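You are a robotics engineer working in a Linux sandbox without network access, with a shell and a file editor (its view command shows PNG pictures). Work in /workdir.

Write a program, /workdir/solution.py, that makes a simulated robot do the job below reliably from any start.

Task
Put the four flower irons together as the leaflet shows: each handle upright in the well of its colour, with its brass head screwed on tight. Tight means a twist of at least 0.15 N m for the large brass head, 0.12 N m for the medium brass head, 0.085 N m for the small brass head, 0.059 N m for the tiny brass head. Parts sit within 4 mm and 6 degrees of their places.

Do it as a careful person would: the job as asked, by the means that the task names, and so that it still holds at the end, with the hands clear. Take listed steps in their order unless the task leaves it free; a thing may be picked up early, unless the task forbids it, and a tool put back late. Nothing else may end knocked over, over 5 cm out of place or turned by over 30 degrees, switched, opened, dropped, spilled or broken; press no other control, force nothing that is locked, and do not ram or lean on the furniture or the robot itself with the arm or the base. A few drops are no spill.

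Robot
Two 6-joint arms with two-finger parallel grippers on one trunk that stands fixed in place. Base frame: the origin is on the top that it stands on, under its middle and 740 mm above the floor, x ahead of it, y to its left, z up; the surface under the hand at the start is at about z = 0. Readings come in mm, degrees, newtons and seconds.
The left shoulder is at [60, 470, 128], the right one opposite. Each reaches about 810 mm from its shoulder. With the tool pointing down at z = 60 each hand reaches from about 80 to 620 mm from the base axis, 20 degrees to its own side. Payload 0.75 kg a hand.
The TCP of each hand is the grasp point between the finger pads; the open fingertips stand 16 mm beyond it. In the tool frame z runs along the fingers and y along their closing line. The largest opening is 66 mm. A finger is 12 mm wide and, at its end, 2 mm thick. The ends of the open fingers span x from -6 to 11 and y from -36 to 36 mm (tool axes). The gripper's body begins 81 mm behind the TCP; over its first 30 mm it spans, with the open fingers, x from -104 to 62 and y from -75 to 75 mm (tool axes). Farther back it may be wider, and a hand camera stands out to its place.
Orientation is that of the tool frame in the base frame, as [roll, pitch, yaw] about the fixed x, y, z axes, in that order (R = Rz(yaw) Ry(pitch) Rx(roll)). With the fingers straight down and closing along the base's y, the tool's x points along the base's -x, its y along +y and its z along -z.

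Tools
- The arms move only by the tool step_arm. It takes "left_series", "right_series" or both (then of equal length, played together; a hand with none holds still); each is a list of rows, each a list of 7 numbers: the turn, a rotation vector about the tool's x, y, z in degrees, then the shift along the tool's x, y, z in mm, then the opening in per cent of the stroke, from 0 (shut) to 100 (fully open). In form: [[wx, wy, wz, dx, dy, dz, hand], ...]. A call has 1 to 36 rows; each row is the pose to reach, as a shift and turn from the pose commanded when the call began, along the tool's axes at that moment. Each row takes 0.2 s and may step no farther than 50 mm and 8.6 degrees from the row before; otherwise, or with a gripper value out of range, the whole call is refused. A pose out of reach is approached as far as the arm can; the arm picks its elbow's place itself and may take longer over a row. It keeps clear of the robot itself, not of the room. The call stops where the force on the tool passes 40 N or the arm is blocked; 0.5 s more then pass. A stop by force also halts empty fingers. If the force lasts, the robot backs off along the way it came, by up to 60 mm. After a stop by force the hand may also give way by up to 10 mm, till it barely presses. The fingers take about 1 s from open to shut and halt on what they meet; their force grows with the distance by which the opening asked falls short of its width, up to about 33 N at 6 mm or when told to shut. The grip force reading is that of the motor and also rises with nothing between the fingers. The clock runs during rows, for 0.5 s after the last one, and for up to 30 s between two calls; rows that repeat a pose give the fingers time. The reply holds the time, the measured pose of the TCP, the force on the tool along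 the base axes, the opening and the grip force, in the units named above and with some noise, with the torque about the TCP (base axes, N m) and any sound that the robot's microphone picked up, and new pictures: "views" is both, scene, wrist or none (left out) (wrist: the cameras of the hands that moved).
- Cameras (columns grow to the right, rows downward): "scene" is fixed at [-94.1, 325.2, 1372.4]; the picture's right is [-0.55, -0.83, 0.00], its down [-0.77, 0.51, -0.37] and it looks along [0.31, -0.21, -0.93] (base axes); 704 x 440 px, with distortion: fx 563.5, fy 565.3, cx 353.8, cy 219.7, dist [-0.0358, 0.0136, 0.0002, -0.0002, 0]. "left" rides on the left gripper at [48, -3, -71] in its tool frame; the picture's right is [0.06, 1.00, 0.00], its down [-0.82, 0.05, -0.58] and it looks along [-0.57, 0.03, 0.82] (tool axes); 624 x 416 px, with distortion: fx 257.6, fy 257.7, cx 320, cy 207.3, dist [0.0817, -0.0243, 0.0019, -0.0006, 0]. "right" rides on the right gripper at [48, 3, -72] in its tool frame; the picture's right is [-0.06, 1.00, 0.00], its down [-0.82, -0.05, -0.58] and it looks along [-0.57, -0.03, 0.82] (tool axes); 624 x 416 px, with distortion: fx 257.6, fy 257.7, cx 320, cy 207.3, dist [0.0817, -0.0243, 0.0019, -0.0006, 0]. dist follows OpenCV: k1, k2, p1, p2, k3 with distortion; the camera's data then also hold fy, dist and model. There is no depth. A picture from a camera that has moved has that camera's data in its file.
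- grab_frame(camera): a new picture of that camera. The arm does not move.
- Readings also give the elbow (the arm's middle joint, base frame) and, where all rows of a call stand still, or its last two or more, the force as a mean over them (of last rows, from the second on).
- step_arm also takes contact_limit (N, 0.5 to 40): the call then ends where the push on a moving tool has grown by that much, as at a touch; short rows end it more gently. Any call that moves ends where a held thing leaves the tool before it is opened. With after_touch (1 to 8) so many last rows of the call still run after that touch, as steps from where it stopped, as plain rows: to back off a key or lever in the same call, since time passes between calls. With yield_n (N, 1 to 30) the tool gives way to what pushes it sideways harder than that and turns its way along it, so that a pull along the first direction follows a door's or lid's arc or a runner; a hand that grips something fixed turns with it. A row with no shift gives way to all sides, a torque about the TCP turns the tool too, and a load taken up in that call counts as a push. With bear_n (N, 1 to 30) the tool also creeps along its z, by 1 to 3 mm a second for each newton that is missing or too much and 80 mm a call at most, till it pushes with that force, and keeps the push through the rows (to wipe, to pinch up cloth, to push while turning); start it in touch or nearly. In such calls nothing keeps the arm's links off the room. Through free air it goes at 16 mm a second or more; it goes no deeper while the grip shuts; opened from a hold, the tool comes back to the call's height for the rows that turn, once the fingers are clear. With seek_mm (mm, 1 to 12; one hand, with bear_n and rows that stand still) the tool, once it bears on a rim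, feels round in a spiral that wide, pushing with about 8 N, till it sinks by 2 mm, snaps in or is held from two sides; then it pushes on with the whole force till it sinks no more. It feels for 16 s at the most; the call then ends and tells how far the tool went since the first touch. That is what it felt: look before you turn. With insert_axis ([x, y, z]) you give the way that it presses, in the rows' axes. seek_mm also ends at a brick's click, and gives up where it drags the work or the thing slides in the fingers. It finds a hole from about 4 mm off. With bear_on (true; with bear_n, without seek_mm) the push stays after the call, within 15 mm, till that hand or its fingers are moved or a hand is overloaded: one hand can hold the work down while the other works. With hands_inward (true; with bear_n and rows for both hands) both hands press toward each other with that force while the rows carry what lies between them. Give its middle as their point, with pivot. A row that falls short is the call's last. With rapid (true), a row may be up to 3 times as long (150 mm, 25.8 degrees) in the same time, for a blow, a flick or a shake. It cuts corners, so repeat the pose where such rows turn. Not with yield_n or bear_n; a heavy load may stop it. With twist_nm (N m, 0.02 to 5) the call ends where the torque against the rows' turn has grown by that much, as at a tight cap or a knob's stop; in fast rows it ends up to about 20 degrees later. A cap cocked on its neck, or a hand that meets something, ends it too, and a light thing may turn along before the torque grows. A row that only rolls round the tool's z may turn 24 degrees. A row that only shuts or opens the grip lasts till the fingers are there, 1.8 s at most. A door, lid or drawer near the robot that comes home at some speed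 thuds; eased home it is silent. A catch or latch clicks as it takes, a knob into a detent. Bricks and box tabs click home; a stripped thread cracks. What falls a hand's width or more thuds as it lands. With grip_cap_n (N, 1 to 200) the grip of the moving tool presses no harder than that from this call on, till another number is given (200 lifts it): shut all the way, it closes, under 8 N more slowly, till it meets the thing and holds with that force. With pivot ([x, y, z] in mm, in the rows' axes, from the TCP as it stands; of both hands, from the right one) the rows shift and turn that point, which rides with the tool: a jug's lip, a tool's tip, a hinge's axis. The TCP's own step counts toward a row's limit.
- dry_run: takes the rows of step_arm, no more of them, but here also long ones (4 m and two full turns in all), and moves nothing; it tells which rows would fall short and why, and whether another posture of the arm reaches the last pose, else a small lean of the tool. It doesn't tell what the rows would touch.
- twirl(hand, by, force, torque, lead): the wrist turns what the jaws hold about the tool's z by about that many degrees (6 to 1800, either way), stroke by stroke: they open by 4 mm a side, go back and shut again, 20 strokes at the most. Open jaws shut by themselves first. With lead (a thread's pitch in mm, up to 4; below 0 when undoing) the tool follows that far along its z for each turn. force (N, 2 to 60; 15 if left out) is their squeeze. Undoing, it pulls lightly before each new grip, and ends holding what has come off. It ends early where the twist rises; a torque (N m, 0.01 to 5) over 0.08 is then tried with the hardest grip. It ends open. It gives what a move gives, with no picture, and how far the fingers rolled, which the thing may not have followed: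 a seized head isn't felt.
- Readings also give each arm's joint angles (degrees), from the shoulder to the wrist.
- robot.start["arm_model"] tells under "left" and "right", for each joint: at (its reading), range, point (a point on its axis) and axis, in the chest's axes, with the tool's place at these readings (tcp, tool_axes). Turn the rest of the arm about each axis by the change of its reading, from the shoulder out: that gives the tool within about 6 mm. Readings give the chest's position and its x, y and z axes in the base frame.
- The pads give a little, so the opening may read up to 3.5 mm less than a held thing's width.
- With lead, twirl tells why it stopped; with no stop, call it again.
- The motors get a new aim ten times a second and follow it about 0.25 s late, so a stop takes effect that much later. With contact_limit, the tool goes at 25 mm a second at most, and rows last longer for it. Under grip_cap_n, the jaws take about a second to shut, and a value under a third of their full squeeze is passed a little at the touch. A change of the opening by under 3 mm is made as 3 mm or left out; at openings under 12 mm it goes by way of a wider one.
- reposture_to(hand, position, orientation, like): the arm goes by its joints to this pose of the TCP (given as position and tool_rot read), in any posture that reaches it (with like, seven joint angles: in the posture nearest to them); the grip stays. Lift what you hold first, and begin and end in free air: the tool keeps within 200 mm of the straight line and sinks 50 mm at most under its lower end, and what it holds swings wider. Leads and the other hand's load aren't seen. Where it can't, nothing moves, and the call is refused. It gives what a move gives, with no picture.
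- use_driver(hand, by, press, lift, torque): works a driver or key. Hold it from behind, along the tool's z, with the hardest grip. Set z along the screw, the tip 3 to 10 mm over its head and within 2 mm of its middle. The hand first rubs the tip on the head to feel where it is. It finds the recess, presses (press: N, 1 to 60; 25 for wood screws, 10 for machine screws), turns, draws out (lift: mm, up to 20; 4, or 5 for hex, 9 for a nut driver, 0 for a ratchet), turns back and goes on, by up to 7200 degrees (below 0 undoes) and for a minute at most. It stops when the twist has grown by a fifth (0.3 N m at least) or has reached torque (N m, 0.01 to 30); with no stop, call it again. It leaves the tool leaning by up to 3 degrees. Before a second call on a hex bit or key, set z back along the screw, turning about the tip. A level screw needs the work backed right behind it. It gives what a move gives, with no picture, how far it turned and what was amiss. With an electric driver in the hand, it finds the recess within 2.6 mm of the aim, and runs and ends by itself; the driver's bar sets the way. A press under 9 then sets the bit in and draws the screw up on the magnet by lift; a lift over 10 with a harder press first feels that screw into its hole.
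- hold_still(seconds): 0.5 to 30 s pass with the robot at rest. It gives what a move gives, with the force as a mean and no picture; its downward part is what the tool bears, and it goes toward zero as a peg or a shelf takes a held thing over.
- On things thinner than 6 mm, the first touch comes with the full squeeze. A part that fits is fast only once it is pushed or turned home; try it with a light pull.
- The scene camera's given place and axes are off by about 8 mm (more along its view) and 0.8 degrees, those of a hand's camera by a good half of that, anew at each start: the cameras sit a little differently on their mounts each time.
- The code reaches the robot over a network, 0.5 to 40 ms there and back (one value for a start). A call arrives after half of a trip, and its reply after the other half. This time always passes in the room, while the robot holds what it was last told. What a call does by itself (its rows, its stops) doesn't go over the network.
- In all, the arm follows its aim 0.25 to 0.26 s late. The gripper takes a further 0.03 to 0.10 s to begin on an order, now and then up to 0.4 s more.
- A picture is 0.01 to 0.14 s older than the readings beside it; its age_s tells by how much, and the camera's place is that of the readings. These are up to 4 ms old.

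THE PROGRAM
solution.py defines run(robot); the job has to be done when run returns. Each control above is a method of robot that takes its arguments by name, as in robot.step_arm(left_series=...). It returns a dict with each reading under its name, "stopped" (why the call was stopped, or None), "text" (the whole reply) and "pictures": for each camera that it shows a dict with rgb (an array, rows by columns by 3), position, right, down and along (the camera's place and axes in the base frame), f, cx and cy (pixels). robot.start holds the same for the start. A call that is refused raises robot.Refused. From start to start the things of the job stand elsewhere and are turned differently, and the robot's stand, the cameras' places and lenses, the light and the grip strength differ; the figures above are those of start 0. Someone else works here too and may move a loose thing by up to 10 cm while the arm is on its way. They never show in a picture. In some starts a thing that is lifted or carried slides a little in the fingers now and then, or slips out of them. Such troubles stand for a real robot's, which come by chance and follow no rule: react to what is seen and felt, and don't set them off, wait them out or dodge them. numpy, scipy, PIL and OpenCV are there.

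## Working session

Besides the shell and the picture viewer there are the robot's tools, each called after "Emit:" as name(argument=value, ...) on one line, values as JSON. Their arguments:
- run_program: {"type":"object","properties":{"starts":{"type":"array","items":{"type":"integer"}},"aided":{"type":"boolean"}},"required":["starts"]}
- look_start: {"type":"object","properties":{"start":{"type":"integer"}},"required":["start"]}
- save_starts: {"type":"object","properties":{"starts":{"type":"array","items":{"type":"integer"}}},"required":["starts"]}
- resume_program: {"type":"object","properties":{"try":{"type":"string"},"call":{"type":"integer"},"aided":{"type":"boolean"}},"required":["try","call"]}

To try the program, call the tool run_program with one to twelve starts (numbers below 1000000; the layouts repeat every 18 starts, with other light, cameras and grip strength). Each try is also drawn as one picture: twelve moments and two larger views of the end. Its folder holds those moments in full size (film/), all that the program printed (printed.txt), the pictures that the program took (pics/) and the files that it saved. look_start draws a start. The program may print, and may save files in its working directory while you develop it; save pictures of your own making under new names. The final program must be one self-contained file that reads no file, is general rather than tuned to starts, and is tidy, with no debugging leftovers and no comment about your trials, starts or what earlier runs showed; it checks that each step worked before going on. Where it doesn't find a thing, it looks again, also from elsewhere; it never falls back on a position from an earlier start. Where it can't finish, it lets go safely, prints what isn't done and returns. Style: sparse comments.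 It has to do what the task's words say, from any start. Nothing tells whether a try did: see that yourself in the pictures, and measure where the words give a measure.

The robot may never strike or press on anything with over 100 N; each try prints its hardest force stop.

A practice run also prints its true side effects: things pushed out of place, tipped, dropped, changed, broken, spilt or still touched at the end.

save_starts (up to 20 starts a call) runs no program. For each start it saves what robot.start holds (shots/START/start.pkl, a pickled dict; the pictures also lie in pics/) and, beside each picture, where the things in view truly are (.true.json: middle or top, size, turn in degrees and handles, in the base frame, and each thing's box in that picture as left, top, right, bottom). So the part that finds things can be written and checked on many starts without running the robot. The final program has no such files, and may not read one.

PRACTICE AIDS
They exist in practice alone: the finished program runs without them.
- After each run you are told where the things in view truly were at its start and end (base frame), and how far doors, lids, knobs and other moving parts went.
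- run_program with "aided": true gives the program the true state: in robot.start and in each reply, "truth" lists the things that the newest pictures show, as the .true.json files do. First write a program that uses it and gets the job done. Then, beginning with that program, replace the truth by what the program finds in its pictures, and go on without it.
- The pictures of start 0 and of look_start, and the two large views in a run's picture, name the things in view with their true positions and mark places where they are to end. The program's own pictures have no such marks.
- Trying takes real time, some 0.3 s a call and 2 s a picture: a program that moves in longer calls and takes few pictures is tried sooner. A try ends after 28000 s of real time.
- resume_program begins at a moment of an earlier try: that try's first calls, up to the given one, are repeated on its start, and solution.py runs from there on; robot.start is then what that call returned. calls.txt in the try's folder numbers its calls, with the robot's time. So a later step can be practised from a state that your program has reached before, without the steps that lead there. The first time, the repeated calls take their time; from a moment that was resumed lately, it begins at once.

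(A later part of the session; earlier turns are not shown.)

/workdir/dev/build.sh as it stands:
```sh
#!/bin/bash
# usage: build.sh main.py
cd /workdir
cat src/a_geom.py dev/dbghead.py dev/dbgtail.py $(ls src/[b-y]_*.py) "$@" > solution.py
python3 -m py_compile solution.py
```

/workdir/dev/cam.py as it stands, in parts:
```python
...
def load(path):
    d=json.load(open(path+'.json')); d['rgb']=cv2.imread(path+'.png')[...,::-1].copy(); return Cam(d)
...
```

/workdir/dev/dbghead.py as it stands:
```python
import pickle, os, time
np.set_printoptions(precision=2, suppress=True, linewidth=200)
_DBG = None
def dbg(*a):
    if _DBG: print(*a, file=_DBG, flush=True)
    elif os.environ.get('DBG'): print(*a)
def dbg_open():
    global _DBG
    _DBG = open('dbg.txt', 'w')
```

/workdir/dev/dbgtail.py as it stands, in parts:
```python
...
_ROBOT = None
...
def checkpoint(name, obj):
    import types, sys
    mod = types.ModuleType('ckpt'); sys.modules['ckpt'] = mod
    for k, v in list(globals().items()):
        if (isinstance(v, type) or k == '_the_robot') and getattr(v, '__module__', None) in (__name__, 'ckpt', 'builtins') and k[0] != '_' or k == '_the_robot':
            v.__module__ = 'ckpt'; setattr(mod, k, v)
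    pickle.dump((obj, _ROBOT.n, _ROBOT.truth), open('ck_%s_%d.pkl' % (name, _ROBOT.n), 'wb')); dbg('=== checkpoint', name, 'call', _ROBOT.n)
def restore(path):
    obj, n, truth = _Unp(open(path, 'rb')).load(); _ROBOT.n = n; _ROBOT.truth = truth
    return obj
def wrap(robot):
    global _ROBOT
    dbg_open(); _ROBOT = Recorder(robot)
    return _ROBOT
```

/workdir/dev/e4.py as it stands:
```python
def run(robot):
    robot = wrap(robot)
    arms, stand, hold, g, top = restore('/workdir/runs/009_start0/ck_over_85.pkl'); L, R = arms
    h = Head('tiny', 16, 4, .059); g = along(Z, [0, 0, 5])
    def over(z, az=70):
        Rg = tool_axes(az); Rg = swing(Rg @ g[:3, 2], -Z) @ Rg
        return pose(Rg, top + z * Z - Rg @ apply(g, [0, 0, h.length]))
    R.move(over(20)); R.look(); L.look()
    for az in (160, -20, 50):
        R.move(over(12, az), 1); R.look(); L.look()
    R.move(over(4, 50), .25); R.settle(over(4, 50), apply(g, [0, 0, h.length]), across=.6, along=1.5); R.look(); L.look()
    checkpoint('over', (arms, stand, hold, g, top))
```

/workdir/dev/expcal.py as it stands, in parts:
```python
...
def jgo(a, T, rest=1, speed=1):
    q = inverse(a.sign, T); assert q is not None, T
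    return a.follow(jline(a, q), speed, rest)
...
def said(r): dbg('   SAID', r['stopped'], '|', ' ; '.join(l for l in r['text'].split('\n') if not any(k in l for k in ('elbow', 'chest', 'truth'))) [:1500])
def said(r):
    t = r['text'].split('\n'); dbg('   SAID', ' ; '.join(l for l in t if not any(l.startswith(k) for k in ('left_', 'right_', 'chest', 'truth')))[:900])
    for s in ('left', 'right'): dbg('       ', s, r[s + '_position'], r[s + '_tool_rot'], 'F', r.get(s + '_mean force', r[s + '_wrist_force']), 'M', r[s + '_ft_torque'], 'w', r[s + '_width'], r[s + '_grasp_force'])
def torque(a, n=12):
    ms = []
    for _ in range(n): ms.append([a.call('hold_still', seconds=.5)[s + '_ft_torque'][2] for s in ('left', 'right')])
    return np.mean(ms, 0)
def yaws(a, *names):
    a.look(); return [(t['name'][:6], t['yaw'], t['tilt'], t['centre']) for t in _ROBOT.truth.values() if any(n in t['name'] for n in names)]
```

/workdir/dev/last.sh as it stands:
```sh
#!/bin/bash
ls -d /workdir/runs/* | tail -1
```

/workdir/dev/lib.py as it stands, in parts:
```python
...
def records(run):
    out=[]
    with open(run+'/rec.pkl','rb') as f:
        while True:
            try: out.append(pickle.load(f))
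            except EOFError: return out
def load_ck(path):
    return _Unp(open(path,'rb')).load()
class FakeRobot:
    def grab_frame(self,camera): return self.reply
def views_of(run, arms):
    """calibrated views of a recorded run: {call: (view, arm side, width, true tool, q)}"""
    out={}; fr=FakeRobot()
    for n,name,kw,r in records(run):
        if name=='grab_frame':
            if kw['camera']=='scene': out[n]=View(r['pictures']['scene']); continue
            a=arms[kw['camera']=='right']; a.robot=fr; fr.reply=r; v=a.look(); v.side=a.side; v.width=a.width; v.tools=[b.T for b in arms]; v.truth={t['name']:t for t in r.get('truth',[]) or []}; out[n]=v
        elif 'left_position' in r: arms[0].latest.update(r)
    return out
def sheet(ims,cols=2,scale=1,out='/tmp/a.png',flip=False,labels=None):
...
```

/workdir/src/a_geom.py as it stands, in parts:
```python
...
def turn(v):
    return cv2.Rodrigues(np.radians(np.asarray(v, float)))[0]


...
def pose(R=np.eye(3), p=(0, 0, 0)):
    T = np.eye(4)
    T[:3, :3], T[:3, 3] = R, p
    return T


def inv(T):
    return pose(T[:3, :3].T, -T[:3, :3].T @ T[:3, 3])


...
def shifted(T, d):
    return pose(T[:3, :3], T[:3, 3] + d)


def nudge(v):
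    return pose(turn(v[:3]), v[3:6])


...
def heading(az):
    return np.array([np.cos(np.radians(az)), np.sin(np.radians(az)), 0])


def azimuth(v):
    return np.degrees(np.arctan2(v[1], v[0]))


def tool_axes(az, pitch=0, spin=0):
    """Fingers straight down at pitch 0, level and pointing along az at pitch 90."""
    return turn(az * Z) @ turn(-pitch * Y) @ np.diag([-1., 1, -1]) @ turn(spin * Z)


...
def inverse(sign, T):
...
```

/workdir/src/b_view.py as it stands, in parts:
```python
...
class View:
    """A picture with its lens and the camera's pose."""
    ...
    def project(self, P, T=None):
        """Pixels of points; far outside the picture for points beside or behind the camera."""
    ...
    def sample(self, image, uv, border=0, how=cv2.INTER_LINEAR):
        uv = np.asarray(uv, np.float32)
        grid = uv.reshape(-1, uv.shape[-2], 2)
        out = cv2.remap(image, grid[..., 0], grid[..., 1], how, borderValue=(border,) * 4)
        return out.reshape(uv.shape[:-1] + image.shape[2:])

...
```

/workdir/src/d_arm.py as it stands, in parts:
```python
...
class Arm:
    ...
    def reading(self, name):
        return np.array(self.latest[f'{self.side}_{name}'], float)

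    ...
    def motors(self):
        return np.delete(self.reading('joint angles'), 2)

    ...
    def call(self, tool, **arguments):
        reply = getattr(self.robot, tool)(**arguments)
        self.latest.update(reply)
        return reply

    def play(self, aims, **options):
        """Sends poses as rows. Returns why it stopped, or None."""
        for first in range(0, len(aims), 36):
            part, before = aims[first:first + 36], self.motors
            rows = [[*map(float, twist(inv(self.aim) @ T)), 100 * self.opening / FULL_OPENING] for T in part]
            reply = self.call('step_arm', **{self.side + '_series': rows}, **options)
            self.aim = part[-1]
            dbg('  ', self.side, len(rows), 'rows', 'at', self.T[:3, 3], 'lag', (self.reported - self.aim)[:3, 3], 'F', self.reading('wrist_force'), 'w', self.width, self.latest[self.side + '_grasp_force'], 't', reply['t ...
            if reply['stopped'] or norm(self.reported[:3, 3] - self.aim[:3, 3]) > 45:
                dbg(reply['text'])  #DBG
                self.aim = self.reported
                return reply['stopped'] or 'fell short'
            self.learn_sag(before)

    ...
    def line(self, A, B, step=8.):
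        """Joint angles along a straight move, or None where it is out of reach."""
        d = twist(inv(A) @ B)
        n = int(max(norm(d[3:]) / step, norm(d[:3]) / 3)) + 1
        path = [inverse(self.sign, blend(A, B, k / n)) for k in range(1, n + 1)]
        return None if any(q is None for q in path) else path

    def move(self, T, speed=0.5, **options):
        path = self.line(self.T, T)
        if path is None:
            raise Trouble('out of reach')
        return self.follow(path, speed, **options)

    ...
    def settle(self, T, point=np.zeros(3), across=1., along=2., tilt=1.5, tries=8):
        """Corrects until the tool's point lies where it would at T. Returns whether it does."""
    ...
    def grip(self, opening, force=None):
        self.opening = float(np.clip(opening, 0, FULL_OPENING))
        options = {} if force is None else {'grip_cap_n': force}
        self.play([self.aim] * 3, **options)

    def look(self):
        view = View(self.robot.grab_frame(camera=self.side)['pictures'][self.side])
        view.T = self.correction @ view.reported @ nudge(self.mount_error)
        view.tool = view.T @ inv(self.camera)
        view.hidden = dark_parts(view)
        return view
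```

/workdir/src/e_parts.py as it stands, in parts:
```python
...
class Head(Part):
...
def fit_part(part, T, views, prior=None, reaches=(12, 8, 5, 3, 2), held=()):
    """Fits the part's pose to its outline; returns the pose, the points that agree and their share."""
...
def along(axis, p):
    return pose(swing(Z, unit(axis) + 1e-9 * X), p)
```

```bash
cd /workdir && D=$(dev/last.sh); grep -E '^(#|\[|head|==)' $D/dbg.txt | cut -c1-220 | sed 's/\.0\b//g'
```

```text
head [337.92 -82.4  200.66] 56 0.8
# 0 roll -91 lag 0.5 M [0.023, 0.073] (55, [('yellow', 84, 1, [332, -80, 76]), ('tiny b', 33, 1, [330, -81, 173])]) None
# 1 roll -36.2 lag 0.7 M [0.02, 0.063] (109, [('yellow', 84, 2, [332, -80, 77]), ('tiny b', -21, 2, [329, -82, 174])]) None
# 2 roll 19 lag 0.5 M [-0.043, 0.08] (164, [('yellow', 84, 2, [332, -80, 78]), ('tiny b', -76, 2, [329, -81, 174])]) None
# 3 roll 73.8 lag 0.7 M [0.007, 0.07] (219, [('yellow', 84, 2, [331, -80, 78]), ('tiny b', -131, 2, [329, -81, 175])]) None
# 4 roll 128.7 lag 0.8 M [0.033, 0.07] (274, [('yellow', 84, 2, [331, -80, 78]), ('tiny b', 174, 2, [329, -81, 175])]) None
=== checkpoint s call 249
head [335.6  -82.06 200.72] 65 0.9285714285714286
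# 0 roll -91.2 lag 0.6 M [0.017, 0.07] (328, [('yellow', 84, 1, [332, -79, 76]), ('tiny b', 120, 1, [330, -80, 173])]) None
# 1 roll -36.3 lag 0.7 M [-0.043, 0.033] (383, [('yellow', 84, 1, [332, -80, 76]), ('tiny b', 65, 1, [330, -81, 173])]) None
# 2 roll 18.6 lag 0.8 M [-0.09, 0.073] (438, [('yellow', 84, 2, [332, -80, 76]), ('tiny b', 10, 2, [329, -81, 173])]) None
# 3 roll 73.8 lag 0.6 M [-0.043, 0.07] (493, [('yellow', 84, 2, [332, -80, 76]), ('tiny b', -45, 2, [329, -81, 172])]) None
# 4 roll 128.5 lag 0.9 M [-0.003, 0.083] (547, [('yellow', 84, 1, [332, -80, 76]), ('tiny b', -99, 1, [330, -81, 172])]) None
=== checkpoint s call 299
head [336.2  -81.02 200.68] 55 0.7857142857142857
# 0 roll -91 lag 0.5 M [-0.017, 0.097] (601, [('yellow', 83, 1, [332, -80, 76]), ('tiny b', -154, 1, [330, -81, 172])]) None
# 1 roll -36.3 lag 0.8 M [0.003, 0.067] (655, [('yellow', 83, 1, [332, -80, 76]), ('tiny b', 152, 2, [329, -81, 172])]) None
# 2 roll 18.8 lag 0.7 M [-0.02, 0.07] (710, [('yellow', 83, 2, [332, -80, 76]), ('tiny b', 97, 2, [329, -81, 172])]) None
# 3 roll 74 lag 0.5 M [-0.02, 0.073] (765, [('yellow', 83, 2, [332, -80, 76]), ('tiny b', 42, 2, [329, -81, 172])]) None
# 4 roll 128.7 lag 0.8 M [0.017, 0.087] (820, [('yellow', 83, 2, [332, -80, 76]), ('tiny b', -13, 2, [329, -80, 172])]) None
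=== checkpoint s call 345
head [335.37 -80.14 200.72] 47 0.6714285714285714
# 0 roll -90.9 lag 0.4 M [-0.03, 0.073] (873, [('yellow', 82, 2, [331, -80, 77]), ('tiny b', -67, 2, [328, -81, 173])]) None
# 1 roll -36 lag 0.5 M [-0.023, 0.073] (928, [('yellow', 82, 2, [331, -80, 78]), ('tiny b', -122, 2, [328, -81, 173])]) None
# 2 roll 18.8 lag 0.7 M [-0.02, 0.05] (982, [('yellow', 82, 2, [331, -80, 78]), ('tiny b', -176, 2, [328, -81, 173])]) None
# 3 roll 74 lag 0.5 M [-0.033, 0.053] (1037, [('yellow', 82, 2, [331, -80, 78]), ('tiny b', 129, 2, [328, -81, 173])]) None
# 4 roll 128.6 lag 0.9 M [-0.08, 0.133] (1063, [('yellow', 82, 2, [331, -80, 78]), ('tiny b', 103, 2, [328, -81, 173])]) None
=== checkpoint s call 391
head [334.42 -80.87 200.71] 59 0.8428571428571429
# 0 roll -91.2 lag 0.9 M [-0.023, 0.113] (1063, [('yellow', 81, 2, [332, -80, 77]), ('tiny b', 102, 2, [329, -81, 172])]) None
# 1 roll -36.2 lag 0.9 M [-0.093, 0.12] (1064, [('yellow', 81, 3, [331, -80, 77]), ('tiny b', 101, 3, [327, -82, 172])]) None
# 2 roll 18.9 lag 0.8 M [-0.053, 0.12] (1063, [('yellow', 80, 2, [331, -80, 76]), ('tiny b', 101, 2, [327, -81, 171])]) None
# 3 roll 73.7 lag 1 M [-0.023, 0.087] (1064, [('yellow', 80, 2, [331, -80, 76]), ('tiny b', 100, 2, [328, -81, 171])]) None
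# 4 roll 129.6 lag -0 M [-0.027, -0.007] (1064, [('yellow', 79, 3, [331, -81, 76]), ('tiny b', 99, 3, [327, -85, 171])]) None
=== checkpoint s call 437
head [336.25 -84.07 200.81] 43 0.5972222222222222
# 0 roll -91.5 lag 0.8 M [-0.117, 0.123] (1064, [('yellow', 78, 2, [332, -81, 77]), ('tiny b', 98, 2, [330, -84, 172])]) None
# 1 roll -36.4 lag 0.7 M [-0.06, 0.11] (1065, [('yellow', 78, 2, [332, -81, 77]), ('tiny b', 97, 2, [330, -84, 172])]) None
# 2 roll 18.5 lag 0.8 M [-0.107, 0.107] (1065, [('yellow', 78, 2, [332, -81, 78]), ('tiny b', 97, 2, [330, -83, 173])]) None
# 3 roll 73.4 lag 0.9 M [-0.107, 0.127] (1064, [('yellow', 77, 2, [332, -81, 78]), ('tiny b', 97, 2, [330, -83, 173])]) None
# 4 roll 128.5 lag 0.8 M [-0.08, 0.12] (1064, [('yellow', 77, 2, [332, -81, 78]), ('tiny b', 97, 2, [330, -84, 173])]) None
=== checkpoint s call 484
```

```bash
cd /workdir && cat > dev/e5.py <<'E'
def run(robot):
    robot = wrap(robot)
    arms, stand, hold, g, top = restore('/workdir/runs/014_start0/ck_s_484.pkl'); L, R = arms
    h = Head('tiny', 16, 4, .059); acc = [0, None]
    def rel():
        y = yaws(R, 'tiny', 'yellow'); d = y[0][1] - y[1][1]
        if acc[1] is not None: acc[0] += (d - acc[1] + 180) % 360 - 180
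        acc[1] = d; return acc[0], y
    def stroke(n, step, cap, depth=7):
        v = R.look()
        Th, k, sh = fit_part(h, along(-Z, [338, -82, 200]), [v], prior=lambda M: [M[0, 2] / .01, M[1, 2] / .01, (M[2, 3] - 200) / .3]); dbg('head', Th[:3, 3], k, sh, 'cap', cap, 'depth', depth)
        Rg = tool_axes(120); G = pose(Rg, Th[:3, 3] - Rg @ [1, 0, depth]); jgo(R, G); R.settle(G, across=1.2, along=2, tries=4); R.grip(0, cap); rel()
        for j in range(n):
            R.play([R.aim @ nudge([0, 0, step * i / 4, 0, 0, 0]) for i in range(1, 5)]); m0 = R.reading('ft_torque')[2]
            dbg('#', j, 'roll', R.motors[5], 'lag', round(inverse(1, R.aim)[5] - R.motors[5], 1), 'M', m0, np.round(torque(R, 6), 3).tolist(), rel(), R.width, R.latest['right_grasp_force'], R.latest.get('heard'))
        R.grip(40)
    stroke(3, 25, 200); stroke(3, 25, 200, 11); stroke(3, 25, 200, 1)
    checkpoint('s', (arms, stand, hold, g, top))
    for cap in (10, 15, 20, 26, 200): stroke(2, -20, cap)
    stroke(3, 25, 200)
    said(R.call('twirl', hand='right', by=400, force=40, lead=.7, torque=.1)); dbg('#', rel())
E
dev/build.sh dev/expcal.py dev/e5.py
```

```text
(no output)
```

Emit:
resume_program(try="014_start0", call=484, aided=true)

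```text
start 0: the program ran to its end; ended at 907 s after 365 calls; force stops 0; side effects: fi handle yellow is still touched; picture: runs/015_start0/film.png
truly, at the start (base frame, mm): red iron handle middle [411.0, 320.0, 22.0], turned -64.0 degrees; green iron handle middle [359.0, 428.0, 22.0], turned -64.0 degrees; blue iron handle middle [437.0, 266.0, 22.0], turned -64.0 degrees; yellow iron handle middle [385.0, 374.0, 22.0], turned -64.0 degrees; large brass head middle [412.0, -74.0, 13.0], turned 155.0 degrees; medium brass head middle [416.0, -367.0, 10.0], turned 67.0 degrees; small brass head middle [407.0, -187.0, 8.0], turned -17.0 degrees; tiny brass head middle [237.0, -330.0, 45.0], turned -100.0 degrees; drilled block middle [242.0, -300.0, 21.0], turned -100.0 degrees; leaflet middle [627.0, 37.0, 133.0], turned -89.0 degrees; handle rest middle [398.0, 347.0, 7.0], turned -64.0 degrees
truly, at the end (base frame, mm): red iron handle middle [411.0, 320.0, 22.0], turned -64.0 degrees; green iron handle middle [359.0, 428.0, 22.0], turned -64.0 degrees; blue iron handle middle [437.0, 266.0, 22.0], turned -64.0 degrees; yellow iron handle middle [333.0, -80.0, 76.0], turned 75.0 degrees; large brass head middle [412.0, -74.0, 13.0], turned 155.0 degrees; medium brass head middle [416.0, -367.0, 10.0], turned 67.0 degrees; small brass head middle [407.0, -187.0, 8.0], turned -17.0 degrees; tiny brass head middle [332.0, -80.0, 171.0], turned 89.0 degrees; drilled block middle [242.0, -300.0, 21.0], turned -100.0 degrees; leaflet middle [627.0, 37.0, 133.0], turned -89.0 degrees; handle rest middle [398.0, 347.0, 7.0], turned -64.0 degrees
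```

```bash
cd /workdir && D=$(dev/last.sh); grep -E '^(#|\[|head|==|   SAID)' $D/dbg.txt | cut -c1-220 | sed 's/\.0\b//g'
```

```text
head [337.47 -85.15 199.75] 65 0.9285714285714286 cap 200 depth 7
# 0 roll -41.8 lag 1 M 0.24 [-0.072, 0.143] (6, [('yellow', 77, 2, [332, -81, 77]), ('tiny b', 91, 2, [331, -83, 172])]) 14.3 33.7 None
# 1 roll -16.8 lag 1 M 0.27 [-0.112, 0.147] (7, [('yellow', 77, 2, [332, -81, 78]), ('tiny b', 90, 2, [330, -83, 173])]) 14.3 33.4 None
# 2 roll 8.3 lag 0.9 M 0.25 [-0.093, 0.137] (6, [('yellow', 76, 2, [332, -81, 78]), ('tiny b', 90, 2, [331, -83, 173])]) 14.3 33.6 None
head [338.85 -84.07 199.74] 47 0.6714285714285714 cap 200 depth 11
# 0 roll -41.3 lag 1 M 0.26 [-0.088, 0.14] (6, [('yellow', 76, 1, [332, -80, 76]), ('tiny b', 90, 1, [332, -82, 171])]) 14.3 33 None
# 1 roll -16.5 lag 1.2 M 0.28 [-0.065, 0.117] (6, [('yellow', 76, 1, [332, -80, 76]), ('tiny b', 90, 1, [332, -82, 171])]) 14.3 32.7 None
# 2 roll 9.1 lag 0.6 M 0.19 [-0.093, 0.137] (7, [('yellow', 76, 1, [332, -80, 76]), ('tiny b', 89, 1, [332, -82, 171])]) 14.3 32.6 None
head [339.44 -83.32 199.8 ] 38 0.5428571428571428 cap 200 depth 1
# 0 roll -41.7 lag 0.9 M 0.25 [-0.057, 0.133] (6, [('yellow', 75, 1, [332, -81, 77]), ('tiny b', 89, 1, [331, -83, 172])]) 11.5 32.8 None
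# 1 roll -16.5 lag 0.7 M 0.25 [-0.125, 0.133] (6, [('yellow', 75, 1, [332, -81, 78]), ('tiny b', 89, 1, [331, -83, 173])]) 11.2 33.3 None
# 2 roll 8.3 lag 0.9 M 0.24 [-0.093, 0.145] (6, [('yellow', 75, 1, [332, -81, 79]), ('tiny b', 89, 1, [331, -83, 174])]) 11.2 33.1 None
=== checkpoint s call 630
head [340.14 -83.49 199.75] 53 0.7361111111111112 cap 10 depth 7
# 0 roll -85 lag -0.8 M -0.15 [0.038, -0.115] (6, [('yellow', 75, 1, [333, -79, 76]), ('tiny b', 89, 1, [334, -81, 171])]) 14.8 8.8 None
# 1 roll -105.4 lag -0.4 M -0.15 [0.008, -0.09] (6, [('yellow', 75, 1, [333, -79, 76]), ('tiny b', 89, 1, [334, -81, 171])]) 14.8 9.3 None
head [342.32 -81.33 199.92] 38 0.6666666666666666 cap 15 depth 7
# 0 roll -85 lag -0.6 M -0.13 [0.03, -0.102] (6, [('yellow', 75, 1, [334, -79, 76]), ('tiny b', 89, 1, [336, -81, 171])]) 14.6 13.1 None
# 1 roll -104.8 lag -0.8 M -0.15 [0.038, -0.083] (6, [('yellow', 75, 1, [334, -79, 76]), ('tiny b', 89, 1, [336, -80, 171])]) 14.6 12.3 None
head [343.88 -80.64 199.91] 34 0.576271186440678 cap 20 depth 7
# 0 roll -85.1 lag -0.7 M -0.18 [0.025, -0.107] (7, [('yellow', 76, 2, [334, -79, 76]), ('tiny b', 89, 2, [337, -80, 171])]) 14.6 17.2 None
# 1 roll -105.2 lag -0.6 M -0.2 [0.022, -0.103] (6, [('yellow', 76, 2, [335, -79, 76]), ('tiny b', 90, 2, [338, -79, 171])]) 14.6 17.5 None
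head [345.57 -80.41 199.89] 39 0.6724137931034483 cap 26 depth 7
# 0 roll -85.4 lag -0.6 M -0.16 [0.023, -0.085] (-12, [('yellow', 76, 2, [335, -79, 76]), ('tiny b', 108, 2, [338, -79, 171])]) 14.3 25.2 None
# 1 roll -105.4 lag -0.6 M -0.09 [0.035, -0.07] (-32, [('yellow', 76, 2, [335, -78, 76]), ('tiny b', 128, 2, [339, -79, 171])]) 14.3 25.4 None
head [346.31 -79.77 199.86] 40 0.6779661016949152 cap 200 depth 7
# 0 roll -85.7 lag -0.4 M -0.07 [0.005, -0.08] (-52, [('yellow', 76, 2, [335, -79, 76]), ('tiny b', 148, 2, [338, -79, 171])]) 14 33.1 None
# 1 roll -105.5 lag -0.6 M -0.05 [0.025, -0.073] (-71, [('yellow', 76, 2, [335, -78, 76]), ('tiny b', 167, 2, [339, -79, 171])]) 14 33.5 None
head [343.35 -78.89 199.97] 27 0.46551724137931033 cap 200 depth 7
# 0 roll -41 lag 0.5 M 0.07 [0.013, 0.063] (-47, [('yellow', 75, 1, [333, -80, 76]), ('tiny b', 142, 1, [335, -81, 171])]) 14 33 None
# 1 roll -16.1 lag 0.6 M 0.08 [-0.015, 0.082] (-22, [('yellow', 75, 1, [333, -80, 77]), ('tiny b', 117, 1, [334, -82, 173])]) 14 32.5 None
# 2 roll 8.5 lag 1 M 0.17 [-0.048, 0.107] (2, [('yellow', 75, 1, [332, -80, 78]), ('tiny b', 93, 1, [333, -81, 173])]) 14 33 None
   SAID t: 907.4 ; fingers rolled: 27 ; strokes: 2 ; stopped: the twist at the wrist rose to the torque asked for
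# (6, [('yellow', 75, 0, [333, -80, 76]), ('tiny b', 89, 0, [332, -80, 171])])
```

```bash
cd /workdir && cat > /tmp/t4.py <<'E'
exec(open('/workdir/dev/lib.py').read())
def rep(r,s): return pose(Rotation.from_euler('xyz',r[s+'_tool_rot'],degrees=True).as_matrix(),r[s+'_position'])
for run,ck in (('runs/010_start0','runs/009_start0/ck_over_85.pkl'),('runs/011_start0','runs/010_start0/ck_over_108.pkl')):
    (arms,*_),n,truth=load_ck(ck); aim=arms[1].aim; last=None
    for n,name,kw,r in records(run):
        if name=='step_arm' and 'right_series' in kw and n<135:
            aim=aim@nudge(np.array(kw['right_series'][-1][:6])); qa=inverse(1,aim); q=inverse(1,rep(r,'right'))
            if last: print(n,len(kw['right_series']),'daim',qa-last[0],'dq',q-last[1],'lead',qa-q,'F',r['right_wrist_force'])
            last=qa,q
E
python3 /tmp/t4.py | sed 's/  */ /g'
```

```text
89 13 daim [ 0.06 0.16 2.04 -0.35 -1.57 -90.5 ] dq [ 0.1 0.77 0.53 -0.64 -0.84 -89.46] lead [ 0.29 0.29 0.19 -0.14 -0.05 -0.6 ] F [1.1, 2.0, 1.7]
92 25 daim [ -0.04 -1.64 0.94 0.55 -0.51 179.9 ] dq [ 0.14 -0.4 0.9 0.41 -0.21 178.83] lead [ 0.12 -0.96 0.23 0. -0.35 0.48] F [1.4, 0.5, -2.0]
95 10 daim [ -0.4 -0.24 0.14 -0.35 -0.31 -69.9 ] dq [ 0. -0.28 0.23 -0.37 -0.74 -68.99] lead [-0.29 -0.92 0.14 0.03 0.08 -0.43] F [5.6, 8.1, 3.2]
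98 1 daim [-0.14 -0.33 2.13 0.45 -1.51 -0.5 ] dq [-0.14 -0.48 2.21 0.43 -1.48 -0.42] lead [-0.28 -0.77 0.06 0.05 0.05 -0.51] F [5.4, 7.1, 2.5]
99 2 daim [-0. -0. 0. -0.18 -0.14 -0. ] dq [ 0.01 -0.16 0.21 -0.01 -0.16 0.01] lead [-0.29 -0.61 -0.16 -0.13 0.07 -0.52] F [2.1, 3.5, -0.4]
100 2 daim [ 0. 0. 0. -0.19 -0.17 0. ] dq [-0.08 0.06 -0.07 -0.32 -0.17 -0.12] lead [-0.22 -0.67 -0.09 -0.01 0.07 -0.4 ] F [3.2, 5.2, 0.9]
101 2 daim [ 0. -0. 0. 0.25 0.06 -0. ] dq [-0. -0.15 0.22 -0.01 -0.17 0. ] lead [-0.21 -0.52 -0.31 0.25 0.3 -0.4 ] F [5.1, 7.5, 2.0]
102 2 daim [-0. -0. 0. 0.26 0.04 -0. ] dq [ 0.04 0.05 -0.13 0.42 0.25 -0.1 ] lead [-0.26 -0.57 -0.18 0.09 0.09 -0.31] F [2.7, 3.5, -0.6]
103 2 daim [ 0. 0. 0. -0.23 -0.09 0. ] dq [-0.01 -0.02 0.01 -0. 0. -0.11] lead [-0.25 -0.55 -0.19 -0.13 -0.01 -0.2 ] F [2.3, 4.0, -0.4]
104 2 daim [ 0. 0. 0. -0.21 -0.11 0. ] dq [-0.04 -0.02 0.01 -0.32 -0.28 -0.08] lead [-0.21 -0.54 -0.2 -0.02 0.16 -0.12] F [3.8, 5.2, 1.6]
105 1 daim [ 0.06 1.17 -0.67 0.05 0.75 0.8 ] dq [-0.02 0.05 -0.07 0.03 0.35 0.57] lead [-0.13 0.59 -0.8 0. 0.57 0.11] F [-0.6, -1.2, -1.3]
106 1 daim [ 0.06 0.37 -0.37 0.05 0.19 -0.7 ] dq [ 0.03 0.22 -0.17 -0.08 0.25 -0.2 ] lead [-0.09 0.74 -1. 0.14 0.51 -0.39] F [-4.6, -6.6, -3.4]
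110 2 daim [ 0. 0. 0. 0.07 0.44 -0. ] dq [ 0.04 -0.19 0.28 -0. -0.1 -0.05] lead [ 0.18 -1.11 0.53 0.23 0.21 0.35] F [5.7, 7.6, 2.1]
111 2 daim [ 0. -0. 0. 0. 0.29 -0. ] dq [ 0. -0.14 0.2 0.05 0.74 -0.02] lead [ 0.17 -0.97 0.33 0.18 -0.24 0.37] F [0.8, 0.8, -1.5]
112 2 daim [ 0. 0. -0. -0.06 -0.61 0. ] dq [ 0.05 -0.06 0.09 -0.06 -0.93 0.08] lead [ 0.12 -0.92 0.24 0.17 0.08 0.29] F [4.3, 6.2, 1.2]
113 2 daim [ 0. 0. 0. -0.09 0.22 0. ] dq [-0. -0.1 0.24 0. -0.14 0. ] lead [ 0.12 -0.81 -0.01 0.08 0.44 0.29] F [5.0, 7.2, 2.2]
114 2 daim [ 0. -0. 0. -0.09 0.15 0. ] dq [-0.01 -0.13 0.08 0.01 0.25 -0.02] lead [ 0.13 -0.68 -0.09 -0.03 0.34 0.31] F [1.2, 2.4, -0.6]
115 2 daim [-0. 0. 0. -0.09 -0.17 -0. ] dq [ 0.01 -0.06 0.06 0. -0. 0.01] lead [ 0.13 -0.62 -0.16 -0.11 0.17 0.3 ] F [2.3, 2.4, 0.0]
116 2 daim [ 0. -0. 0. -0.1 -0.23 0. ] dq [ 0.01 -0.11 0.1 0.01 0.11 0.01] lead [ 0.11 -0.5 -0.26 -0.21 -0.18 0.29] F [-1.6, -1.4, -2.1]
117 2 daim [-0. 0. 0. -0.12 -0.44 -0. ] dq [-0.03 0.04 -0.05 -0.36 -0.77 -0.05] lead [ 0.15 -0.55 -0.21 0.02 0.16 0.34] F [2.6, 3.4, 0.0]
120 3 daim [ 0. -0.1 0.74 0. -0.64 0.03] dq [ 0.01 -0.21 1.05 0. -0.84 0.04] lead [ 0.14 -0.43 -0.52 0.02 0.36 0.32] F [5.8, 6.9, 2.6]
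123 3 daim [ 0. -0.09 0.72 0. -0.63 0.03] dq [ 0.03 0.02 0.18 -0.02 -0.49 0.04] lead [ 0.11 -0.55 0.02 0.04 0.23 0.3 ] F [3.4, 5.7, 2.0]
126 3 daim [ 0. -0.08 0.71 0. -0.62 0.03] dq [ 0.02 -0.2 0.44 -0.01 -0.43 0.03] lead [ 0.1 -0.42 0.29 0.06 0.04 0.3 ] F [4.7, 5.8, 4.6]
129 3 daim [ 0. -0.07 0.69 0. -0.62 0.03] dq [ 0. -0.42 0.67 -0.03 -0.65 -0.07] lead [ 0.09 -0.07 0.31 0.09 0.07 0.4 ] F [4.6, 4.8, 7.0]
132 3 daim [ 0. -0.06 0.68 0. -0.61 0.03] dq [-0.02 -0.5 0.79 0.07 -0.8 0.02] lead [0.12 0.36 0.19 0.02 0.26 0.4 ] F [3.9, 4.4, 7.7]
```

```bash
cd /workdir && sed -i "s/print(n,len.*/print(n,'daim',qa-last[0],'mot',np.delete(r['right_joint angles'],2),'p',r['right_position'],'aimp',aim[:3,3],'F',r['right_wrist_force'],r['right_ft_torque'])/" /tmp/t4.py && python3 /tmp/t4.py | sed 's/  */ /g' | tail -22; sed -n 1,200p dev/base2.py | head -70
```

```text
98 daim [-0.14 -0.33 2.13 0.45 -1.51 -0.5 ] mot [54.6 25.5 55.5 -1.8 99.9 3.8] p [340.3, -85.1, 220.4] aimp [341.13 -87.69 226.47] F [5.4, 7.1, 2.5] [-0.05, 0.02, -0.08]
99 daim [-0. -0. 0. -0.18 -0.14 -0. ] mot [54.6 25.4 55.6 -1.7 99.9 3.8] p [340.1, -85.3, 220.6] aimp [341.92 -87.67 226.49] F [2.1, 3.5, -0.4] [-0.01, -0.04, -0.06]
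100 daim [ 0. 0. 0. -0.19 -0.17 0. ] mot [54.6 25.4 55.6 -2.1 99.6 3.7] p [342.0, -85.6, 220.5] aimp [342.81 -87.58 226.51] F [3.2, 5.2, 0.9] [0.02, 0.05, -0.02]
101 daim [ 0. -0. 0. 0.25 0.06 -0. ] mot [54.6 25.3 55.7 -2.1 99.6 3.7] p [341.9, -85.8, 220.6] aimp [341.99 -87.24 226.48] F [5.1, 7.5, 2.0] [-0.01, 0.1, -0.01]
102 daim [-0. -0. 0. 0.26 0.04 -0. ] mot [54.6 25.3 55.7 -1.6 99.7 3.5] p [340.2, -85.1, 220.8] aimp [341.19 -86.82 226.46] F [2.7, 3.5, -0.6] [0.03, -0.12, -0.08]
103 daim [ 0. 0. 0. -0.23 -0.09 0. ] mot [54.6 25.3 55.7 -1.6 99.7 3.5] p [340.2, -85.2, 220.9] aimp [342.01 -87.02 226.48] F [2.3, 4.0, -0.4] [-0.05, -0.01, -0.12]
104 daim [ 0. 0. 0. -0.21 -0.11 0. ] mot [54.6 25.3 55.7 -2. 99.4 3.5] p [341.9, -85.3, 221.0] aimp [342.83 -87.14 226.5 ] F [3.8, 5.2, 1.6] [-0.02, 0.1, -0.03]
105 daim [ 0.06 1.17 -0.67 0.05 0.75 0.8 ] mot [54.6 25.3 55.7 -2. 99.8 4. ] p [341.4, -86.1, 221.0] aimp [342.88 -85.85 220.23] F [-0.6, -1.2, -1.3] [0.0, 0.01, 0.09]
106 daim [ 0.06 0.37 -0.37 0.05 0.19 -0.7 ] mot [ 54.6 25.6 55.4 -2. 100.1 3.8] p [341.4, -86.2, 220.1] aimp [342.83 -84.7 219.05] F [-4.6, -6.6, -3.4] [0.06, -0.07, -0.08]
110 daim [ 0. 0. 0. 0.07 0.44 -0. ] mot [54.9 25.2 57.7 -2. 98.6 3.8] p [338.3, -85.5, 212.0] aimp [334.23 -87.4 218.45] F [5.7, 7.6, 2.1] [-0.02, -0.03, 0.08]
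111 daim [ 0. -0. 0. 0. 0.29 -0. ] mot [55. 25.1 57.8 -2. 99.3 3.9] p [336.2, -88.1, 212.2] aimp [333.65 -88.22 218.47] F [0.8, 0.8, -1.5] [0.02, -0.05, 0.07]
112 daim [ 0. 0. -0. -0.06 -0.61 0. ] mot [55. 25.1 57.8 -2. 98.5 3.9] p [337.7, -85.6, 212.1] aimp [335.05 -86.6 218.44] F [4.3, 6.2, 1.2] [-0.08, 0.05, 0.02]
113 daim [ 0. 0. 0. -0.09 0.22 0. ] mot [55. 25. 58. -2. 98.3 3.9] p [337.5, -85.9, 211.7] aimp [334.87 -87.41 218.47] F [5.0, 7.2, 2.2] [-0.04, -0.02, 0.02]
114 daim [ 0. -0. 0. -0.09 0.15 0. ] mot [55. 24.7 58.3 -2. 98.4 3.9] p [336.8, -87.0, 212.4] aimp [334.83 -88.02 218.49] F [1.2, 2.4, -0.6] [0.08, -0.06, 0.04]
115 daim [-0. 0. 0. -0.09 -0.17 -0. ] mot [55. 24.7 58.3 -2. 98.5 3.9] p [336.6, -87.2, 212.6] aimp [335.43 -87.69 218.49] F [2.3, 2.4, 0.0] [0.03, -0.04, 0.01]
116 daim [ 0. -0. 0. -0.1 -0.23 0. ] mot [55. 24.7 58.3 -2. 98.6 3.9] p [336.0, -87.8, 213.0] aimp [336.17 -87.21 218.49] F [-1.6, -1.4, -2.1] [0.03, -0.02, -0.02]
117 daim [-0. 0. 0. -0.12 -0.44 -0. ] mot [55. 24.7 58.3 -2.4 97.8 3.9] p [338.9, -86.3, 212.9] aimp [337.39 -86.22 218.49] F [2.6, 3.4, 0.0] [-0.02, 0.06, 0.01]
120 daim [ 0. -0.1 0.74 0. -0.64 0.03] mot [55. 24.5 59.3 -2.4 97. 3.9] p [338.6, -86.6, 209.2] aimp [337.39 -86.22 215.49] F [5.8, 6.9, 2.6] [-0.07, 0.1, 0.02]
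123 daim [ 0. -0.09 0.72 0. -0.63 0.03] mot [55. 24.5 59.5 -2.4 96.5 3.9] p [339.2, -85.5, 208.1] aimp [337.39 -86.22 212.49] F [3.4, 5.7, 2.0] [-0.05, 0.07, 0.03]
126 daim [ 0. -0.08 0.71 0. -0.62 0.03] mot [55. 24.2 60. -2.4 96. 3.9] p [339.1, -85.5, 207.5] aimp [337.39 -86.22 209.49] F [4.7, 5.8, 4.6] [-0.08, 0.07, 0.0]
129 daim [ 0. -0.07 0.69 0. -0.62 0.03] mot [55. 23.8 60.7 -2.4 95.4 3.9] p [339.0, -85.8, 207.5] aimp [337.39 -86.22 206.49] F [4.6, 4.8, 7.0] [-0.05, 0.1, 0.04]
132 daim [ 0. -0.06 0.68 0. -0.61 0.03] mot [55. 23.4 61.4 -2.4 94.7 3.9] p [338.8, -86.0, 207.5] aimp [337.39 -86.22 203.49] F [3.9, 4.4, 7.7] [-0.06, 0.08, 0.05]
import numpy as np, cv2, pickle, time
from scipy.spatial.transform import Rotation as Rot
np.set_printoptions(precision=1, suppress=True, linewidth=160)
def rpy(a): return Rot.from_euler('xyz', a, degrees=True).as_matrix()
def rv(v): return Rot.from_rotvec(np.asarray(v,float), degrees=True).as_matrix()
def tovec(R): return Rot.from_matrix(R).as_rotvec(degrees=True)
def toolR(az, pitch, spin=0):
    return rv([0,0,az]) @ rv([0,-pitch,0]) @ np.diag([-1.,1,-1]) @ rv([0,0,spin])
L1,L2,L3,OFF=305.94,300.0,200.0,11.31
def fk(side,q):
    s=1 if side=='right' else -1
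    R=rv([0,0,s*q[0]])
    e=np.array([60,-470.*s,128])+R@rv([0,q[1]+OFF,0])@[0,0,L1]
    R=R@rv([0,q[1]+q[2],0])
    w=e+R@[0,0,L2]
    R=R@rv([0,0,s*q[3]])@rv([0,q[4],0])@rv([0,0,s*q[5]])
    return w+R@[0,0,L3],R
def ik(side,p,R):
    s=1 if side=='right' else -1
    d=np.asarray(p,float)-L3*R[:,2]-[60,-470.*s,128]
    az=np.degrees(np.arctan2(d[1],d[0])); r=np.hypot(d[0],d[1]); D=np.linalg.norm(d)
    if D>L1+L2-2: return None
    bend=np.degrees(np.arccos((D*D-L1*L1-L2*L2)/(2*L1*L2)))
    up=np.degrees(np.arctan2(r,d[2])-np.arccos((L1*L1+D*D-L2*L2)/(2*L1*D)))
    a,b,c=Rot.from_matrix((rv([0,0,az])@rv([0,up+bend,0])).T@R).as_euler('ZYZ',degrees=True)
    return np.array([s*az,up-OFF,bend+OFF,s*a,b,s*c])
LOG=[]
DBG=open('dbg.txt','w') if __name__!='base2' else None
def dbg(*a): print(*a,file=DBG,flush=True)
class Arm:
    def __init__(s, robot, side):
        s.r, s.side = robot, side
        s.last = robot.start
        s.p, s.R = s.meas(); s.open = 100
    def meas(s):
        return np.array(s.last[s.side+'_position'],float), rpy(s.last[s.side+'_tool_rot'])
    def show(s,tag):
        mp,mR = s.meas()
        q=ik(s.side,s.p,s.R); qm=ik(s.side,mp,mR)
        dbg(s.side,tag,s.p,'err',mp-s.p,'dq',np.array2string(qm-q,precision=2),'F',s.last[s.side+'_wrist_force'],'w',s.last[s.side+'_width'],s.last[s.side+'_grasp_force'],s.last['stopped'],'t',s.last['t'])
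        LOG.append((tag,s.side,s.p,s.R,s.last))
    def play(s,poses,op=None,hold=0,tag='go',**kw):
        if op is not None: s.open=op
        poses=poses+[poses[-1]]*hold
        while poses:
            part,poses=poses[:36],poses[36:]
            rows=[[float(x) for x in [*tovec(s.R.T@R),*(s.R.T@(p-s.p)),s.open]] for p,R in part]
            s.last=s.r.step_arm(**{s.side+'_series':rows},**({} if poses else kw))
            s.p,s.R=part[-1]
        s.show(tag); return s.last
    def go(s,p,R=None,n=None,**kw):
        R=s.R if R is None else R; p=np.asarray(p,float)
        w=tovec(s.R.T@R); n=n or max(1,int(np.ceil(max(np.linalg.norm(p-s.p)/30,np.linalg.norm(w)/7))))
        return s.play([(s.p+(p-s.p)*k/n,s.R@rv(w*k/n)) for k in range(1,n+1)],**kw)
    def jgo(s,q,n=None,**kw):
        q0=ik(s.side,s.p,s.R)
        if n is None:
            P=[fk(s.side,q0+(q-q0)*k/20) for k in range(21)]
            n=max(1,int(np.ceil(20*max(max(np.linalg.norm(a[0]-b[0])/35,np.linalg.norm(tovec(a[1].T@b[1]))/7.5) for a,b in zip(P,P[1:])))))
        return s.play([fk(s.side,q0+(q-q0)*k/n) for k in range(1,n+1)],**kw)
def dump(): pickle.dump(LOG,open('log.pkl','wb'))
```

```bash
cd /workdir && cat >> dev/expcal.py <<'E'
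HEADS = {'large': Head('large', 38, 8, .15), 'medium': Head('medium', 28, 6, .12), 'small': Head('small', 22, 5, .085), 'tiny': Head('tiny', 16, 4, .059)}
def true_head(name, off=(6, 0, -1)):
    t = _ROBOT.truth[name + ' brass head']; ax = heading(t['yaw']) * np.sin(np.radians(t['tilt'])) - Z * np.cos(np.radians(t['tilt']))
    return along(ax, np.array(t['centre']) - 29 * ax + off)
def pick_ball(a, name, tilt=0, flip=0, cap=200):
    h = HEADS[name]; Th = true_head(name); pad = np.array([1.5, 0, max(7, 18.5 - h.ball)]); ax = Th[:3, 2]
    def grasp(Th): Rg = tool_axes(azimuth(Th[:, 2]), tilt, flip); return pose(Rg, Th[:3, 3] - Rg @ pad)
    prior = lambda M: [(M[2, 3] - h.ball) / 2, (M[2, 2] - ax[2]) / .01]
    a.grip(2 * h.ball + 22)
    jgo(a, shifted(grasp(Th), 130 * Z)); a.move(shifted(grasp(Th), 60 * Z), rest=1); v1 = a.look()
    Th, n, sh = fit_part(h, Th, [v1], prior=prior); dbg('head', Th[:3, 3], Th[:3, 2], n, sh)
    G = shifted(grasp(Th), 20 * Z); a.move(G); v2 = a.look()
    Th, n, sh = fit_part(h, Th, [v1, v2], prior=prior); dbg('head', Th[:3, 3], Th[:3, 2], n, sh)
    G = grasp(Th); a.move(G, .25); a.settle(G, across=1.5, along=1.5, tries=3)
    a.grip(0, cap); return inv(a.T) @ Th
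E
cat > dev/e6.py <<'E'
def run(robot):
    robot = wrap(robot)
    arms, stand = restore('/workdir/runs/007_start0/ck_cal_24.pkl'); L, R = arms
    robot.call = None; robot.grab_frame(camera='scene')
    for name in ('medium', 'small', 'large'):
        g = pick_ball(R, name, 0, 180 * (name == 'large')); T0 = R.T
        R.move(shifted(R.T, 100 * Z), .3); dbg('#', name, yaws(R, name), R.width)
        for s in (2, 5, 10): R.call('hold_still', seconds=s); dbg('#  wait', s, yaws(R, name), R.latest['right_mean force'])
        checkpoint(name, (arms, stand, g))
        for cap in (20, 12, 8, 5, 3):
            R.grip(0, cap); R.call('hold_still', seconds=2); dbg('#  cap', cap, yaws(R, name), R.width, R.latest['right_grasp_force'], R.latest.get('heard'))
        R.grip(66, 200); R.move(shifted(R.T, 60 * Z))
E
dev/build.sh dev/expcal.py dev/e6.py
```

```text
(no output)
```

Emit:
resume_program(try="007_start0", call=24, aided=true)

```text
start 0: the program ran to its end; ended at 202 s after 106 calls; force stops 0; side effects: none; picture: runs/016_start0/film.png
truly, at the start (base frame, mm): red iron handle middle [411.0, 320.0, 22.0], turned -64.0 degrees; green iron handle middle [359.0, 428.0, 22.0], turned -64.0 degrees; blue iron handle middle [437.0, 266.0, 22.0], turned -64.0 degrees; yellow iron handle middle [385.0, 374.0, 22.0], turned -64.0 degrees; large brass head middle [412.0, -74.0, 13.0], turned 155.0 degrees; medium brass head middle [416.0, -367.0, 10.0], turned 67.0 degrees; small brass head middle [407.0, -187.0, 8.0], turned -17.0 degrees; tiny brass head middle [237.0, -330.0, 45.0], turned -100.0 degrees; drilled block middle [242.0, -300.0, 21.0], turned -100.0 degrees; leaflet middle [627.0, 37.0, 133.0], turned -89.0 degrees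; handle rest middle [398.0, 347.0, 7.0], turned -64.0 degrees
truly, at the end (base frame, mm): red iron handle middle [411.0, 320.0, 22.0], turned -64.0 degrees; green iron handle middle [359.0, 428.0, 22.0], turned -64.0 degrees; blue iron handle middle [437.0, 266.0, 22.0], turned -64.0 degrees; yellow iron handle middle [385.0, 374.0, 22.0], turned -64.0 degrees; large brass head middle [445.0, -90.0, 13.0], turned 151.0 degrees; small brass head middle [439.0, -203.0, 8.0], turned -90.0 degrees; tiny brass head middle [237.0, -330.0, 45.0], turned -100.0 degrees; leaflet middle [627.0, 37.0, 133.0], turned -89.0 degrees; handle rest middle [398.0, 347.0, 7.0], turned -64.0 degrees; drilled block middle [242.0, -300.0, 21.0], turned -100.0 degrees; grey stock box middle [648.0, -430.0, 29.0], turned -88.0 degrees
```

```bash
cd /workdir && D=$(dev/last.sh); grep -E '^(#|\[|head|==|   SAID)' $D/dbg.txt | cut -c1-220 | sed 's/\.0\b//g'; tail -3 $D/printed.txt
```

```text
head [ 410.59 -393.88    8.67] [ 0.39  0.91 -0.16] 71 1
head [ 410.99 -394.18   10.27] [ 0.39  0.91 -0.16] 127 0.8639455782312925
# medium [('medium', 62, 81, [415, -369, 104])] 25.5
#  wait 2 [('medium', 63, 81, [415, -369, 105])] [0.46, -0.11, -3.85]
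#  wait 5 [('medium', 64, 81, [416, -368, 106])] [0.62, -0.24, -3.36]
#  wait 10 [('medium', 65, 81, [416, -368, 108])] [0.97, 0.08, -2.63]
=== checkpoint medium call 41
#  cap 20 [('medium', 65, 81, [416, -368, 108])] 25.8 20.2 None
#  cap 12 [('medium', 65, 81, [416, -367, 108])] 25.8 13.7 None
#  cap 8 [('medium', 66, 81, [417, -368, 109])] 26 7 None
#  cap 5 [('medium', 66, 81, [417, -368, 109])] 26 7.8 None
#  cap 3 [('medium', 66, 45, [414, -372, 94])] 26 3.6 None
head [ 387.87 -180.08    5.19] [ 0.95 -0.28 -0.12] 71 1
head [ 387.41 -180.22    6.65] [ 0.95 -0.28 -0.13] 144 0.9863013698630136
# small [('small ', -64, 83, [406, -192, 96])] 20.2
#  wait 2 [('small ', -64, 83, [406, -192, 97])] [0.06, 0.64, -3.67]
#  wait 5 [('small ', -65, 83, [407, -191, 99])] [0.23, 0.48, -2.96]
#  wait 10 [('small ', -66, 83, [408, -191, 101])] [0.75, 0.89, -2.31]
=== checkpoint small call 77
#  cap 20 [('small ', -66, 83, [408, -191, 101])] 20.4 20.9 thud
#  cap 12 [('small ', -66, 83, [408, -191, 102])] 20.7 14.1 thud
#  cap 8 [('small ', -67, 83, [408, -191, 102])] 21 7.6 thud
#  cap 5 [('small ', -66, 83, [408, -191, 102])] 21 7.6 thud
#  cap 3 [('small ', -65, 83, [408, -192, 102])] 21.3 4.4 thud
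head [446.71 -88.42  13.86] [-0.89  0.41 -0.19] 51 1
head [446.13 -88.31  15.42] [-0.89  0.41 -0.2 ] 98 0.98989898989899
# large [('large ', 151, 70, [412, -77, 101])] 37
#  wait 2 [('large ', 151, 70, [412, -76, 103])] [3.17, 3.22, -3.92]
#  wait 5 [('large ', 152, 70, [413, -76, 104])] [3.58, 3.54, -3.65]
#  wait 10 [('large ', 153, 70, [413, -76, 107])] [3.18, 3.13, -3.43]
=== checkpoint large call 113
#  cap 20 [('large ', 153, 69, [413, -75, 107])] 37 20 thud
#  cap 12 [('large ', 154, 69, [413, -75, 107])] 37.2 13.6 thud
#  cap 8 [('large ', 153, 69, [413, -76, 108])] 37.5 7.5 thud
#  cap 5 [('large ', 154, 68, [413, -76, 109])] 37.5 7.3 thud
#  cap 3 [('large ', 155, 17, [429, -83, 90])] 37.8 3.8 thud
```

```bash
cd /workdir && cat > /tmp/t5.py <<'E'
exec(open('/workdir/dev/lib.py').read())
import json
ims=[];out={}
for s in range(18):
    st=pickle.load(open(f'shots/{s}/start.pkl','rb')); v=View(st['pictures']['scene'])
    tr={}
    for f in glob.glob(f'shots/{s}/pics/*.true.json'):
        for t in json.load(open(f))['things']: tr[t['name']]=t
    gx,gy=np.meshgrid(np.arange(720,-120,-2.),np.arange(620,-620,-2.),indexing='ij')
    im=v.sample(v.rgb,v.project(np.stack([gx,gy,np.full(gx.shape,30.)],-1))).copy()
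    px=lambda p:(int((620-p[1])/2),int((720-p[0])/2))
    for n,t in tr.items():
        c=np.array(t['centre'])
        if 'head' in n: a=heading(t['yaw'])*(t['tilt']>5); cv2.circle(im,px(c-29*a),int(t['size'][0]/4),(255,0,0),1); cv2.line(im,px(c-29*a),px(c+a*t['size'][2]/2),(255,0,0),1)
        elif 'iron' not in n:
            P=[c+turn(t['yaw']*Z)@np.array([a*t['size'][0]/2,b*t['size'][1]/2,0]) for a,b in((1,1),(1,-1),(-1,-1),(-1,1))]; cv2.polylines(im,[np.array([px(p) for p in P])],True,(0,255,0),1)
    ims.append(im); print(s,v.eye,[(n.split()[0],t['centre'][:2],t['yaw']) for n,t in tr.items() if 'iron' not in n and 'head' not in n])
sheet(ims[:9],3,1,'/tmp/a.png',labels=range(9)); sheet(ims[9:],3,1,'/tmp/b.png',labels=range(9,18))
E
python3 /tmp/t5.py | sed 's/\.0\b//g'
```

```text
0 [ -94.1  325.2 1372.4] [('drilled', [242, -300], -100), ('leaflet', [627, 37], -89), ('handle', [398, 347], -64)]
1 [ -42.9  135.6 1038.3] [('drilled', [358, -295], -90), ('handle', [245, 324], -89), ('leaflet', [604, -52], -90)]
2 [-180.   105.6 1337.2] [('leaflet', [564, -44], -89), ('handle', [262, 258], -88), ('drilled', [191, -303], -77)]
3 [  37.4  -56.4 1145.2] [('handle', [373, 251], -75), ('leaflet', [587, -30], -90), ('drilled', [325, -349], -86)]
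4 [  36.1 -284.3 1071.7] [('drilled', [283, -225], -73), ('leaflet', [598, 121], -86), ('handle', [240, 298], -62)]
5 [-382.2  992.2 1406.2] [('leaflet', [545, 75], -93), ('drilled', [172, -278], -55), ('handle', [250, 284], -74)]
6 [ -58.4  989.7 1005.6] [('drilled', [217, -245], -80), ('leaflet', [551, 141], -98), ('handle', [296, 396], -103)]
7 [  35.2 -100.9 1041. ] [('leaflet', [537, -30], -90), ('handle', [338, 267], -88), ('drilled', [317, -324], -62)]
8 [-326.8 -682.3  495.1] [('leaflet', [552, 45], -98), ('handle', [284, 287], -73), ('drilled', [237, -325], -57)]
9 [ -82.5   67.4 1141.9] [('grey', [598, -380], -88), ('drilled', [300, -247], -90), ('black', [578, -698], -93), ('handle', [327, 408], -83), ('leaflet', [499, 36], -85)]
10 [ -287.1 -1121.6  1430.5] [('drilled', [358, -295], -90), ('leaflet', [539, -45], -85), ('handle', [323, 377], -60), ('grey', [648, -430], -88)]
11 [ -66.5 -138.2 1420.4] [('drilled', [358, -295], -90), ('leaflet', [625, 85], -92), ('handle', [311, 351], -103)]
12 [  65.1   56.9 1093.9] [('handle', [320, 369], -58), ('drilled', [426, -208], -89), ('leaflet', [610, 7], -89)]
13 [  45.2   30.3 1096.5] [('handle', [284, 315], -95), ('leaflet', [587, -4], -101), ('drilled', [435, -369], -68)]
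14 [-214.6  159.2 1435.9] [('leaflet', [548, 66], -90), ('handle', [278, 335], -56), ('drilled', [215, -378], -57)]
15 [-314.7  699.2  658.9] [('drilled', [241, -272], -94), ('leaflet', [529, 43], -88), ('handle', [302, 383], -115)]
16 [  18.5 -131.7 1036. ] [('handle', [295, 278], -103), ('leaflet', [577, 71], -88), ('drilled', [308, -355], -89)]
17 [ 56.9 765.  746. ] [('drilled', [435, -253], -66), ('handle', [349, 361], -69), ('leaflet', [637, 20], -90)]
```

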